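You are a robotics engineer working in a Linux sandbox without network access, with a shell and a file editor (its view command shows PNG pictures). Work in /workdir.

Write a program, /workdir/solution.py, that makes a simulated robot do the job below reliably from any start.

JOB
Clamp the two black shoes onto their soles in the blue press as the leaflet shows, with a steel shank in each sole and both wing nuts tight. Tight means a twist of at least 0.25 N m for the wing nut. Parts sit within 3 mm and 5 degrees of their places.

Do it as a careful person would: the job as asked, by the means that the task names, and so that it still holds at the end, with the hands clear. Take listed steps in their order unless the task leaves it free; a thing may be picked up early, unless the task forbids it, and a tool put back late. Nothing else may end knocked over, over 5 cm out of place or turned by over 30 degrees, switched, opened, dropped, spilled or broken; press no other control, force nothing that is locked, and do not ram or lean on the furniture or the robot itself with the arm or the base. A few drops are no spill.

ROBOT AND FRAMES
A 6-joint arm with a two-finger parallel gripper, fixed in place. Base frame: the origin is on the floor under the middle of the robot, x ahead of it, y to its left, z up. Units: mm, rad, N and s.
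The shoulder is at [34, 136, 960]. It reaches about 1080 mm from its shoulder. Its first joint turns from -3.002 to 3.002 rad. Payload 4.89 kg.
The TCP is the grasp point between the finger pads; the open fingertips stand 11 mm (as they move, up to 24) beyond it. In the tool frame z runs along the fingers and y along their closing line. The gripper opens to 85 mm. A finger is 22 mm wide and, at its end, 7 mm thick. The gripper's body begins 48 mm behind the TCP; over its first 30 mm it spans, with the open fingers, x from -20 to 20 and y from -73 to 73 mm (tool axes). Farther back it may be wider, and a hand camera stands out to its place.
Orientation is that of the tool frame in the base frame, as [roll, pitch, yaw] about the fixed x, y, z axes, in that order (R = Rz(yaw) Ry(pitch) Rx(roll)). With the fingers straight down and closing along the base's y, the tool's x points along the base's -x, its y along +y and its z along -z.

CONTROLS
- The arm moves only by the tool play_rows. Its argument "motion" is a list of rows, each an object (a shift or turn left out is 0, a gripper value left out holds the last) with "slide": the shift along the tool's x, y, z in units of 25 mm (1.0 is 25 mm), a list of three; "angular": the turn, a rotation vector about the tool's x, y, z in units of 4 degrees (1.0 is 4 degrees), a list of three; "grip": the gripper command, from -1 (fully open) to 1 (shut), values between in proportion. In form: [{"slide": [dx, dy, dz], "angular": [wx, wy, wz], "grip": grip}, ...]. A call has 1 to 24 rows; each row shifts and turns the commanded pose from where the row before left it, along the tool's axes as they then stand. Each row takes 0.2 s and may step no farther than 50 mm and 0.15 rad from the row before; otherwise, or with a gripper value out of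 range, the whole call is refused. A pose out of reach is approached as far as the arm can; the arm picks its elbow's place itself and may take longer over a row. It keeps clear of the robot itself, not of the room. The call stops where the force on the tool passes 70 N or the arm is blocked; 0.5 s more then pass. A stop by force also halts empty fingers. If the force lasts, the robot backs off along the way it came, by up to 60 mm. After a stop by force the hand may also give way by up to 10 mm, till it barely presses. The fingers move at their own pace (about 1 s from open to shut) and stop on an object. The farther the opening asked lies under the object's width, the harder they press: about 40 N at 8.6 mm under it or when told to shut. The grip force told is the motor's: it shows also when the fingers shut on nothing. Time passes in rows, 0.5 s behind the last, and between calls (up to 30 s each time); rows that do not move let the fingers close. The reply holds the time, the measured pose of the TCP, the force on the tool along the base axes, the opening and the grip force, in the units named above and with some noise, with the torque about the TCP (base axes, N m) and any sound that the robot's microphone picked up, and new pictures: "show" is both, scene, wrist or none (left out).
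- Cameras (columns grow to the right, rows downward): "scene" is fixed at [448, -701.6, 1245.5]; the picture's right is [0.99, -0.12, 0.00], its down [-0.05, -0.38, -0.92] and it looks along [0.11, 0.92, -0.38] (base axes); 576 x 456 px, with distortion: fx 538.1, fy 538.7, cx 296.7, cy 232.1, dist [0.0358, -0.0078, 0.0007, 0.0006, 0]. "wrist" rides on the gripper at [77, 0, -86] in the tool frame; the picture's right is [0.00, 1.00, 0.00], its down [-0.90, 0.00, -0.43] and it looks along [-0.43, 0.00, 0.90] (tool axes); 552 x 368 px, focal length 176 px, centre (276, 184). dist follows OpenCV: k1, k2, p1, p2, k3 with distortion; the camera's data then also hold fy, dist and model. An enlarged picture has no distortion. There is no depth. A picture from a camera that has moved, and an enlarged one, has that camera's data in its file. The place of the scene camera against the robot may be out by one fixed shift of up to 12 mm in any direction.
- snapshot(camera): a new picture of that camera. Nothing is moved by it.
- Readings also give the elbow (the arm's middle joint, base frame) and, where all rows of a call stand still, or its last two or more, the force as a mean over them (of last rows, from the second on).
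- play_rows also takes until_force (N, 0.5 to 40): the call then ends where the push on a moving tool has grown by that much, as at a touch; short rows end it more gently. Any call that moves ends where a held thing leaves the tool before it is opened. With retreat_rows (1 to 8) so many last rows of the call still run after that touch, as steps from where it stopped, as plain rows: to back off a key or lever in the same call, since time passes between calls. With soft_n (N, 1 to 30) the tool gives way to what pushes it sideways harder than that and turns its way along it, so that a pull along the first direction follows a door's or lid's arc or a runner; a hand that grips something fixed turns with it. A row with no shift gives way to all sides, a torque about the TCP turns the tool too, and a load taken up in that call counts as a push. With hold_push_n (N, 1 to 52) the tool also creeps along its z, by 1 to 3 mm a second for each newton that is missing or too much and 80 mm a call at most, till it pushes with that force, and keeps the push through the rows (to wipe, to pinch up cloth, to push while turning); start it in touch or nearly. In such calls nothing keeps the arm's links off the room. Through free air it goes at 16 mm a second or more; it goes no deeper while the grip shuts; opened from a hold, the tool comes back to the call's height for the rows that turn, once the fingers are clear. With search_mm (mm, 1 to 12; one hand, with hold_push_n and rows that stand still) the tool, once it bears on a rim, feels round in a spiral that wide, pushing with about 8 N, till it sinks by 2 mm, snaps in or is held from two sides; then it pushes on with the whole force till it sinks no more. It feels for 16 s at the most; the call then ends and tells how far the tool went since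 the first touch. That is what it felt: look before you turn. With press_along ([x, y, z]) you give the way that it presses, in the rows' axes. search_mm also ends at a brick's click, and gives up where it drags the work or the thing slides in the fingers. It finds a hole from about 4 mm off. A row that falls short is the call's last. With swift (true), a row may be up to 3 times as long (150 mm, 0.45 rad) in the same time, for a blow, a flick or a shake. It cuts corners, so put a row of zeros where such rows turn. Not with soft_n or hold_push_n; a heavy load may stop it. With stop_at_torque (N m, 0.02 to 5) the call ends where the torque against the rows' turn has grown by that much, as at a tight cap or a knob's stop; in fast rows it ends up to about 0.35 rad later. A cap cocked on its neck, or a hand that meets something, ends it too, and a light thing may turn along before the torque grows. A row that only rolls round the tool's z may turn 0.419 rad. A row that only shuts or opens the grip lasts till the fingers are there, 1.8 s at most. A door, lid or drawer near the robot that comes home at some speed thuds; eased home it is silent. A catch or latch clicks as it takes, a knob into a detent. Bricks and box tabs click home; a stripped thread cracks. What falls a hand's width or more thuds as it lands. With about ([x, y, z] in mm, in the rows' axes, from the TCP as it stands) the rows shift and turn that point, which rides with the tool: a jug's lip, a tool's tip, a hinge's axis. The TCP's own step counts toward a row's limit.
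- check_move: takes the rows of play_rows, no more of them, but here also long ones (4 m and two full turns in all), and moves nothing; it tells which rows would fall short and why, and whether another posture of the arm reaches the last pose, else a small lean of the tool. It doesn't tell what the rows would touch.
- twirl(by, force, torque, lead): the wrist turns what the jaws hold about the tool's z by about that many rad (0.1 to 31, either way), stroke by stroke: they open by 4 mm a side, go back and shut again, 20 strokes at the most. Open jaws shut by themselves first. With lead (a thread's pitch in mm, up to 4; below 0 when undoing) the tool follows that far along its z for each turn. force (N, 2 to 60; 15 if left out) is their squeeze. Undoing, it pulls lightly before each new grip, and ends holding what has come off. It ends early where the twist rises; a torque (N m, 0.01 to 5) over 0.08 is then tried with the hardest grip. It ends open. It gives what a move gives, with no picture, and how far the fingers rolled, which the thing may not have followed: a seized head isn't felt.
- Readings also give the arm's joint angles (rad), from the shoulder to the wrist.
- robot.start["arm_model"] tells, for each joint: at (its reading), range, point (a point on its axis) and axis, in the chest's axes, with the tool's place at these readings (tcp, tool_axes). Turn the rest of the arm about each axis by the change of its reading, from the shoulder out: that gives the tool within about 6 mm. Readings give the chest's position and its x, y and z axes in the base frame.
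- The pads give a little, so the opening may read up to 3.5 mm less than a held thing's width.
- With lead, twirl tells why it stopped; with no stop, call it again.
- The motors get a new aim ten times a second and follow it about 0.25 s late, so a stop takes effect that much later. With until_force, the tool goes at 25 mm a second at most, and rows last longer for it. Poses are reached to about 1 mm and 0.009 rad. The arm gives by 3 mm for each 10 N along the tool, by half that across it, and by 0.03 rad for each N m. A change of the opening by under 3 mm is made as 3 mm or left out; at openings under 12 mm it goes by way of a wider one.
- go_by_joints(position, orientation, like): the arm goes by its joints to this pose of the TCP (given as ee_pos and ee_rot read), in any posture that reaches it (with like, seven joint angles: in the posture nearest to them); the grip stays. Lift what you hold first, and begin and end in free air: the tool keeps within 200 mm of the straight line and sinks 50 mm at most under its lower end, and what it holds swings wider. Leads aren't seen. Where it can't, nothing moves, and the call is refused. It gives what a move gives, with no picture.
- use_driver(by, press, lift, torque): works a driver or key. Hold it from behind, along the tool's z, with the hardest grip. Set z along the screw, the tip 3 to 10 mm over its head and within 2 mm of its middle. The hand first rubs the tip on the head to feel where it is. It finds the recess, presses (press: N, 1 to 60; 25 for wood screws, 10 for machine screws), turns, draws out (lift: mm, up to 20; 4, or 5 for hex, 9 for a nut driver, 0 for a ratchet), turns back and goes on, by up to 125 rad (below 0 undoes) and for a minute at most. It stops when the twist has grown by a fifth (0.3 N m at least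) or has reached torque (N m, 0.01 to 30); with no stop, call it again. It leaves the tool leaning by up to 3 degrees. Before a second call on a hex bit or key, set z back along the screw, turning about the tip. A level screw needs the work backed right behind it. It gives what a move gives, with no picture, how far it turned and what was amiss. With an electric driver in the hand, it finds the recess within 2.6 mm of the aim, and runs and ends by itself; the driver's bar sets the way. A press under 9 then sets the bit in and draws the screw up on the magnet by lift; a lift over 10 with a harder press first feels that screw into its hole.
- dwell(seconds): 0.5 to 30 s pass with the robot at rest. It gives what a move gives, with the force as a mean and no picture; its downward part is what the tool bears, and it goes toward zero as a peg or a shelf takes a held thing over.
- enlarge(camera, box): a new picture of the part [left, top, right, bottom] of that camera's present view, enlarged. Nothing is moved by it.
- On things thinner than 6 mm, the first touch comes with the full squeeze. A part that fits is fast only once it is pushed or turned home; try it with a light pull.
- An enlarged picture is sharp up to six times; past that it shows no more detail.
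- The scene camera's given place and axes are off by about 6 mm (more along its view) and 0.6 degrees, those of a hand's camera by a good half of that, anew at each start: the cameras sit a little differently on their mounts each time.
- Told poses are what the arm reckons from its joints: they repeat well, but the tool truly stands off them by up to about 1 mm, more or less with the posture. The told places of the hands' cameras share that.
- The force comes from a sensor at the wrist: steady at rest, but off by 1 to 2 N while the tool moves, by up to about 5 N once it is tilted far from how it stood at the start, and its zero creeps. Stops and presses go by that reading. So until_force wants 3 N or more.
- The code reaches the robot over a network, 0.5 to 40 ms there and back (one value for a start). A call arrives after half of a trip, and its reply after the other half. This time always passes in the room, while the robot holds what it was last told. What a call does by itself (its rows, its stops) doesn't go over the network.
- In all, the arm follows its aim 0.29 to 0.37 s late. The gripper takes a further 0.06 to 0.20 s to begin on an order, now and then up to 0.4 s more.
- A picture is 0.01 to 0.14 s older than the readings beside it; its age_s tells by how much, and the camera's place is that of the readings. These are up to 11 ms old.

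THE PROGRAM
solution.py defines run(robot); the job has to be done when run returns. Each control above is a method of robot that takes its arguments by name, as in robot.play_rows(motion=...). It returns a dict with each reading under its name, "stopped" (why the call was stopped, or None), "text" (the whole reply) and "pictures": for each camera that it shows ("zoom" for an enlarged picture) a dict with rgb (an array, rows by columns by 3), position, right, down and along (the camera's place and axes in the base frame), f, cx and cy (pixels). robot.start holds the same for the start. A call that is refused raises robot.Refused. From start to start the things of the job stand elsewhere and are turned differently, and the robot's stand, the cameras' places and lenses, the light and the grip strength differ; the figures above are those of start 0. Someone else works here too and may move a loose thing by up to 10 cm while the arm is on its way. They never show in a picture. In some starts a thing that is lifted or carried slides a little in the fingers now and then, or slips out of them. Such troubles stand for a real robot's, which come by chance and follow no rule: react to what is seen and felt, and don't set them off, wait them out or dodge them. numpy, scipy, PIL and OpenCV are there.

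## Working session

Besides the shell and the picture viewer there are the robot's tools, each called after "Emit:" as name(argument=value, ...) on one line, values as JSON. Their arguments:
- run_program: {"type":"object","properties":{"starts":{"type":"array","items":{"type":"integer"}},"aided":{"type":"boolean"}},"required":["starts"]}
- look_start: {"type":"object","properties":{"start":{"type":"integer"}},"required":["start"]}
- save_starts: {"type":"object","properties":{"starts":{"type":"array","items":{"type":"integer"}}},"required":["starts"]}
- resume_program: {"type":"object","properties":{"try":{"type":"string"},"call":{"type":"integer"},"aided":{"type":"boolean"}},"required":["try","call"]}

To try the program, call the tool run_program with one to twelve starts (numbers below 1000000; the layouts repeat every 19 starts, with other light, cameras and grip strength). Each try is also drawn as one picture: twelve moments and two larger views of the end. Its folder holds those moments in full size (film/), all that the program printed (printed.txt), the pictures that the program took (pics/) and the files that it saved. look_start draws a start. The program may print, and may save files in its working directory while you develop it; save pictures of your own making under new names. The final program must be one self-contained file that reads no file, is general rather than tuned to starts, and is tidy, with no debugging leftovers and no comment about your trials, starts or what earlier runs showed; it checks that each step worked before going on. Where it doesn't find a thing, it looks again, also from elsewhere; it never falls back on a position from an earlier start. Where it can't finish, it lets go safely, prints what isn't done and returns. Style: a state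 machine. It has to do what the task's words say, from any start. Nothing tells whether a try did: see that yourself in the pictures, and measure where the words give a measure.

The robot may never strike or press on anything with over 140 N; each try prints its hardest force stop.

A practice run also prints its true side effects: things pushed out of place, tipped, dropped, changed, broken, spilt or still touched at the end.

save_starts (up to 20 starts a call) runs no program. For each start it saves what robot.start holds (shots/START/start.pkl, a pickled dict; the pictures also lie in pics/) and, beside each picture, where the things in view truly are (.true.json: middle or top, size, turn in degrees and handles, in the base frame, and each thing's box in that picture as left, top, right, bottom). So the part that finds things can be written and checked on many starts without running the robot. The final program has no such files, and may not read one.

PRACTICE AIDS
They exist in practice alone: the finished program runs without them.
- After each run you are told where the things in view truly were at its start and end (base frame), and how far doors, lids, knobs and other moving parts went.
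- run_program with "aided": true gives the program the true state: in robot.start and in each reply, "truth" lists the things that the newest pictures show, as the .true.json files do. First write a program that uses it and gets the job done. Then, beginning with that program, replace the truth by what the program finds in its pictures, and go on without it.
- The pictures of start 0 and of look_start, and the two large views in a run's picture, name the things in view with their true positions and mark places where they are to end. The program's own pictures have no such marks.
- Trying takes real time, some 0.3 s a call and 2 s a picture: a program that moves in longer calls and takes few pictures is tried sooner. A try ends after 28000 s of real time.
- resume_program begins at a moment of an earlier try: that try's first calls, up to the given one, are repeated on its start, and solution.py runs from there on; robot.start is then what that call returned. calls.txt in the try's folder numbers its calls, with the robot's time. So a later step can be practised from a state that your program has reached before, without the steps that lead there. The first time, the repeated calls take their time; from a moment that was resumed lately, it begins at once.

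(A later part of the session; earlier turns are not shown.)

View /workdir/v/shk67.png

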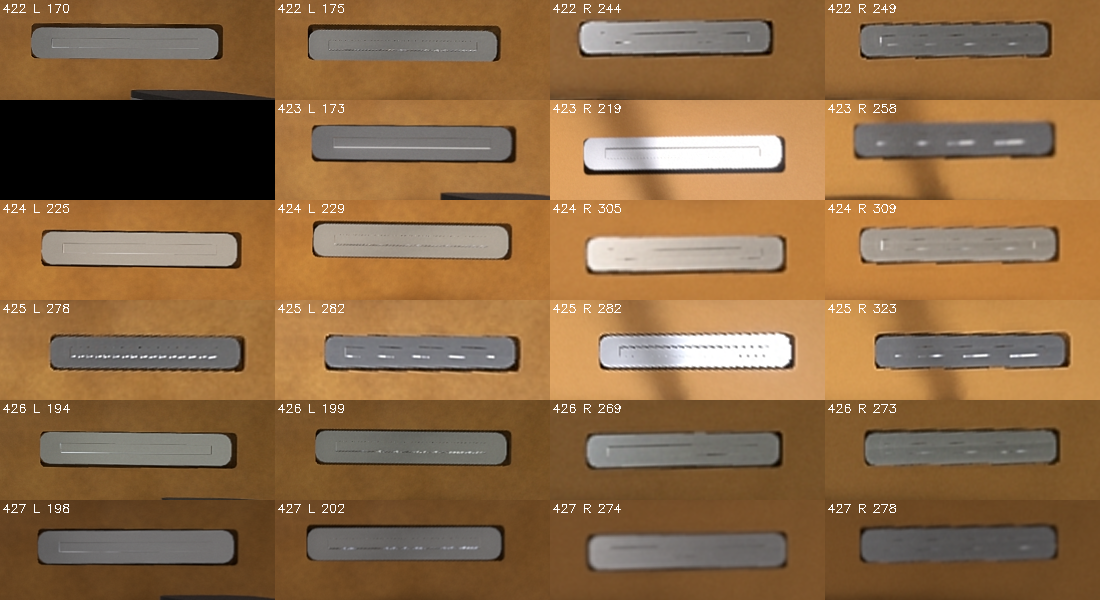

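View /workdir/v/shk68.png

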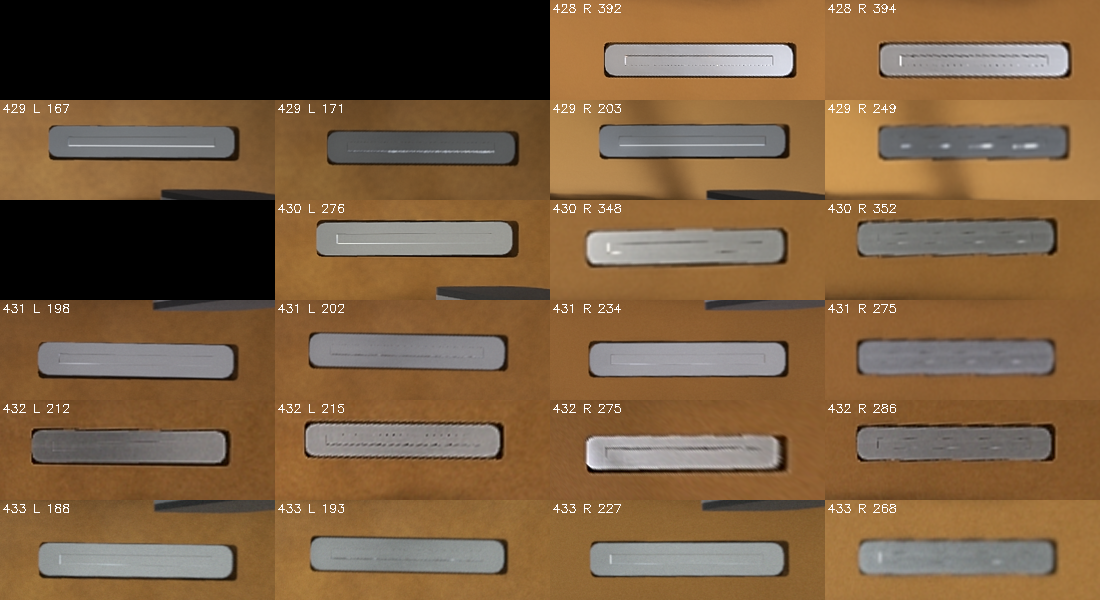

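View /workdir/runs/067_start427/film.png

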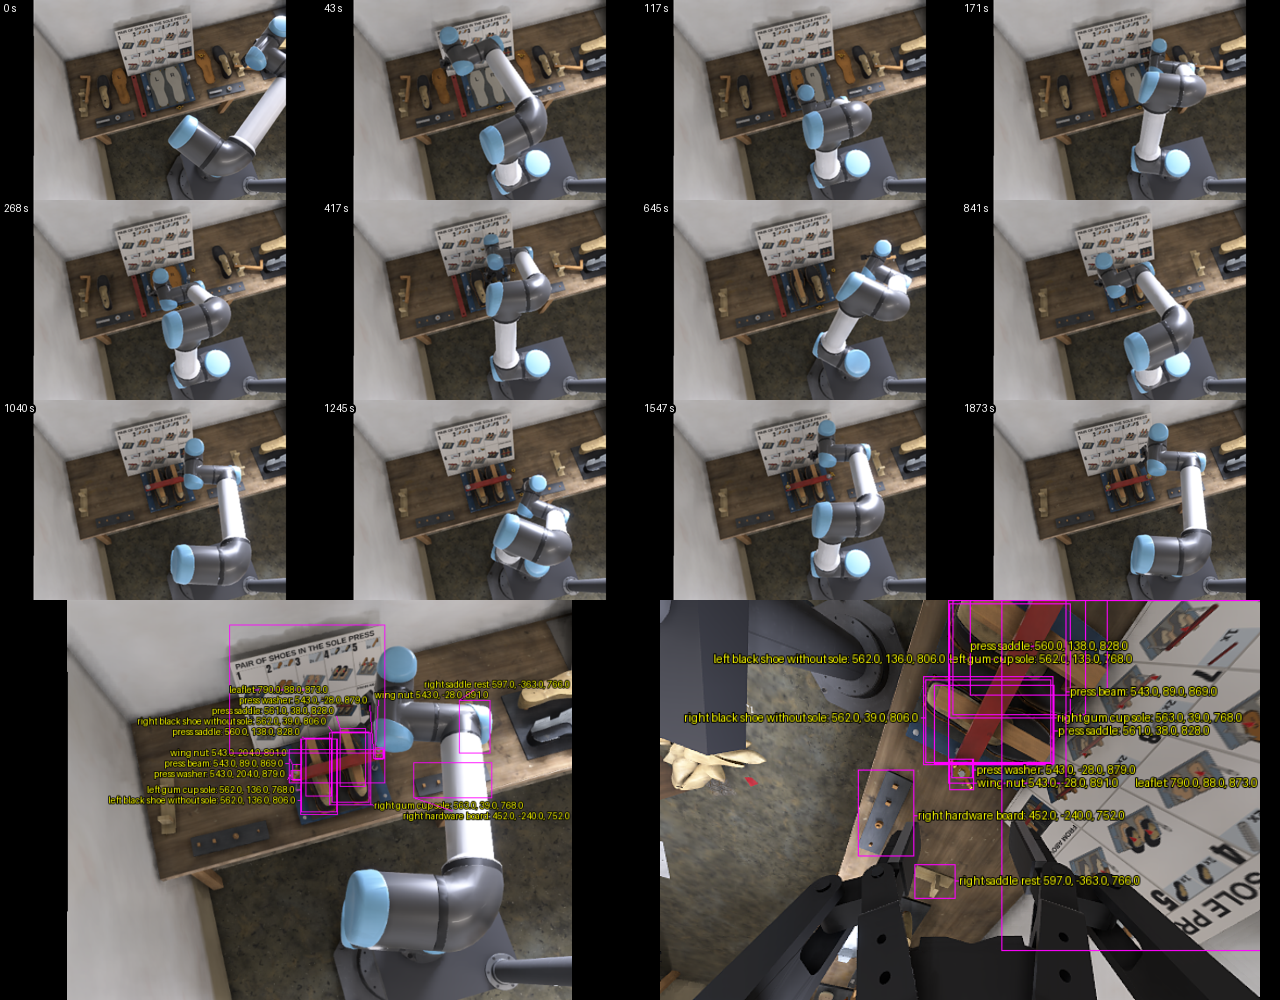

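```bash
cd /workdir; python3 - <<'E'
import glob
from PIL import Image,ImageDraw
fs=sorted(glob.glob('runs/068_start428/pics/*zoom.png'))
idx=list(range(40,112,2))
W,H=240,160
im=Image.new('RGB',(W*6,H*6))
for k,i in enumerate(idx):
    t=Image.open(fs[i]).convert('RGB').resize((W,H));ImageDraw.Draw(t).text((3,3),str(i),fill=(255,255,0));im.paste(t,(k%6*W,k//6*H))
im.save('v/m428.png')
E
grep -n "#" solution.py | grep -v "# ----" | cut -c1-150; grep -n "print(" solution.py
```

```text
455:# A wing nut's hub is held best at this angle to its wings, and is this wide there.
459:# About the heights at which a fallen thing may come to lie.
462:# Colours as log(red / green) and log(green / blue), against the footprints on the press.
466:# The left sole and shoe; the right ones are their mirror images.
475:# The x and height of each cross-section, and how far its profile is the toe's rather than the heel's.
480:# A share of the height, and the shares of the width there at the heel and at the toe.
953:# The scores from which a thing counts as found: in a survey, where it is expected, and by a glint alone.
1088:# On its side, a wing nut mirrors the bench top.
1096:# The upper rim of a steel part that stands on its edge, and by how much it outshines what lies beside it.
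1130:# Grasps that cost this much serve only to bring a thing to where it can be taken better.
1132:# Places along a left sole or shoe with nearly parallel sides: x, the middle's y, and the sides' yaw.
1181:            # Off a flat ground, only the fingers' low corners get hold of it.
1211:        # Beside a wall the hand has to lean about the bar, which then turns between the closing fingers.
1478:# The twist in N m that is aimed at, and the least that is taken for tight.
1935:# The leaflet's steps, each a kind of thing and the side of the press that it goes to.
1976:                print(f"{state.name}: {trouble}")
2104:            print(f"the {SIDES[side]}wing nut bears {borne:.2f} N m")
2127:        print("Not done: " + "; ".join(undone) if undone else "Done.")
```

View /workdir/v/m428.png

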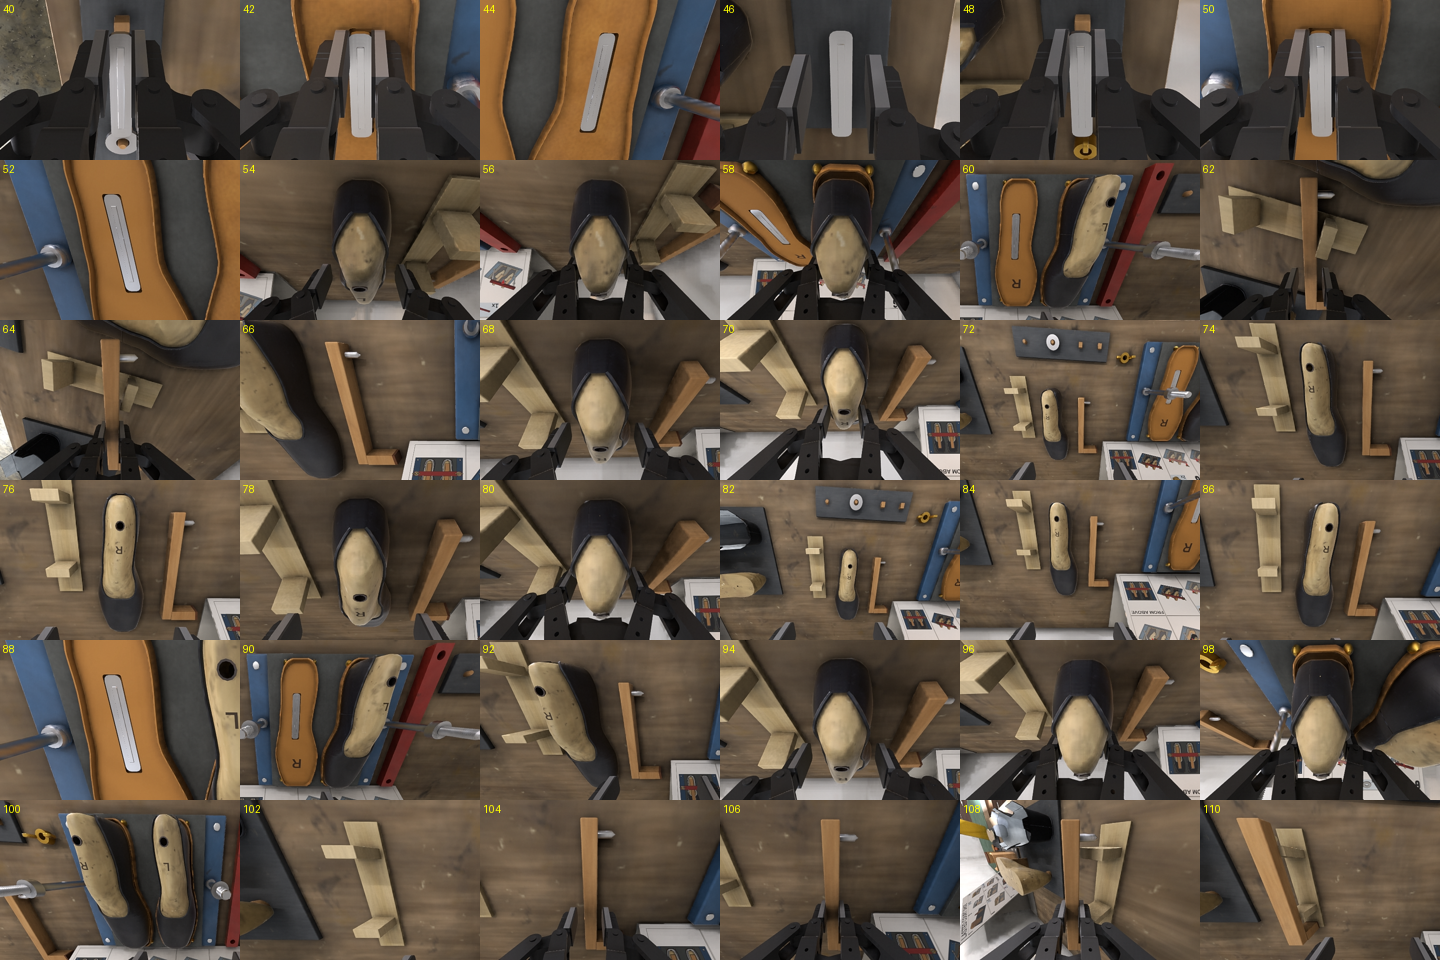

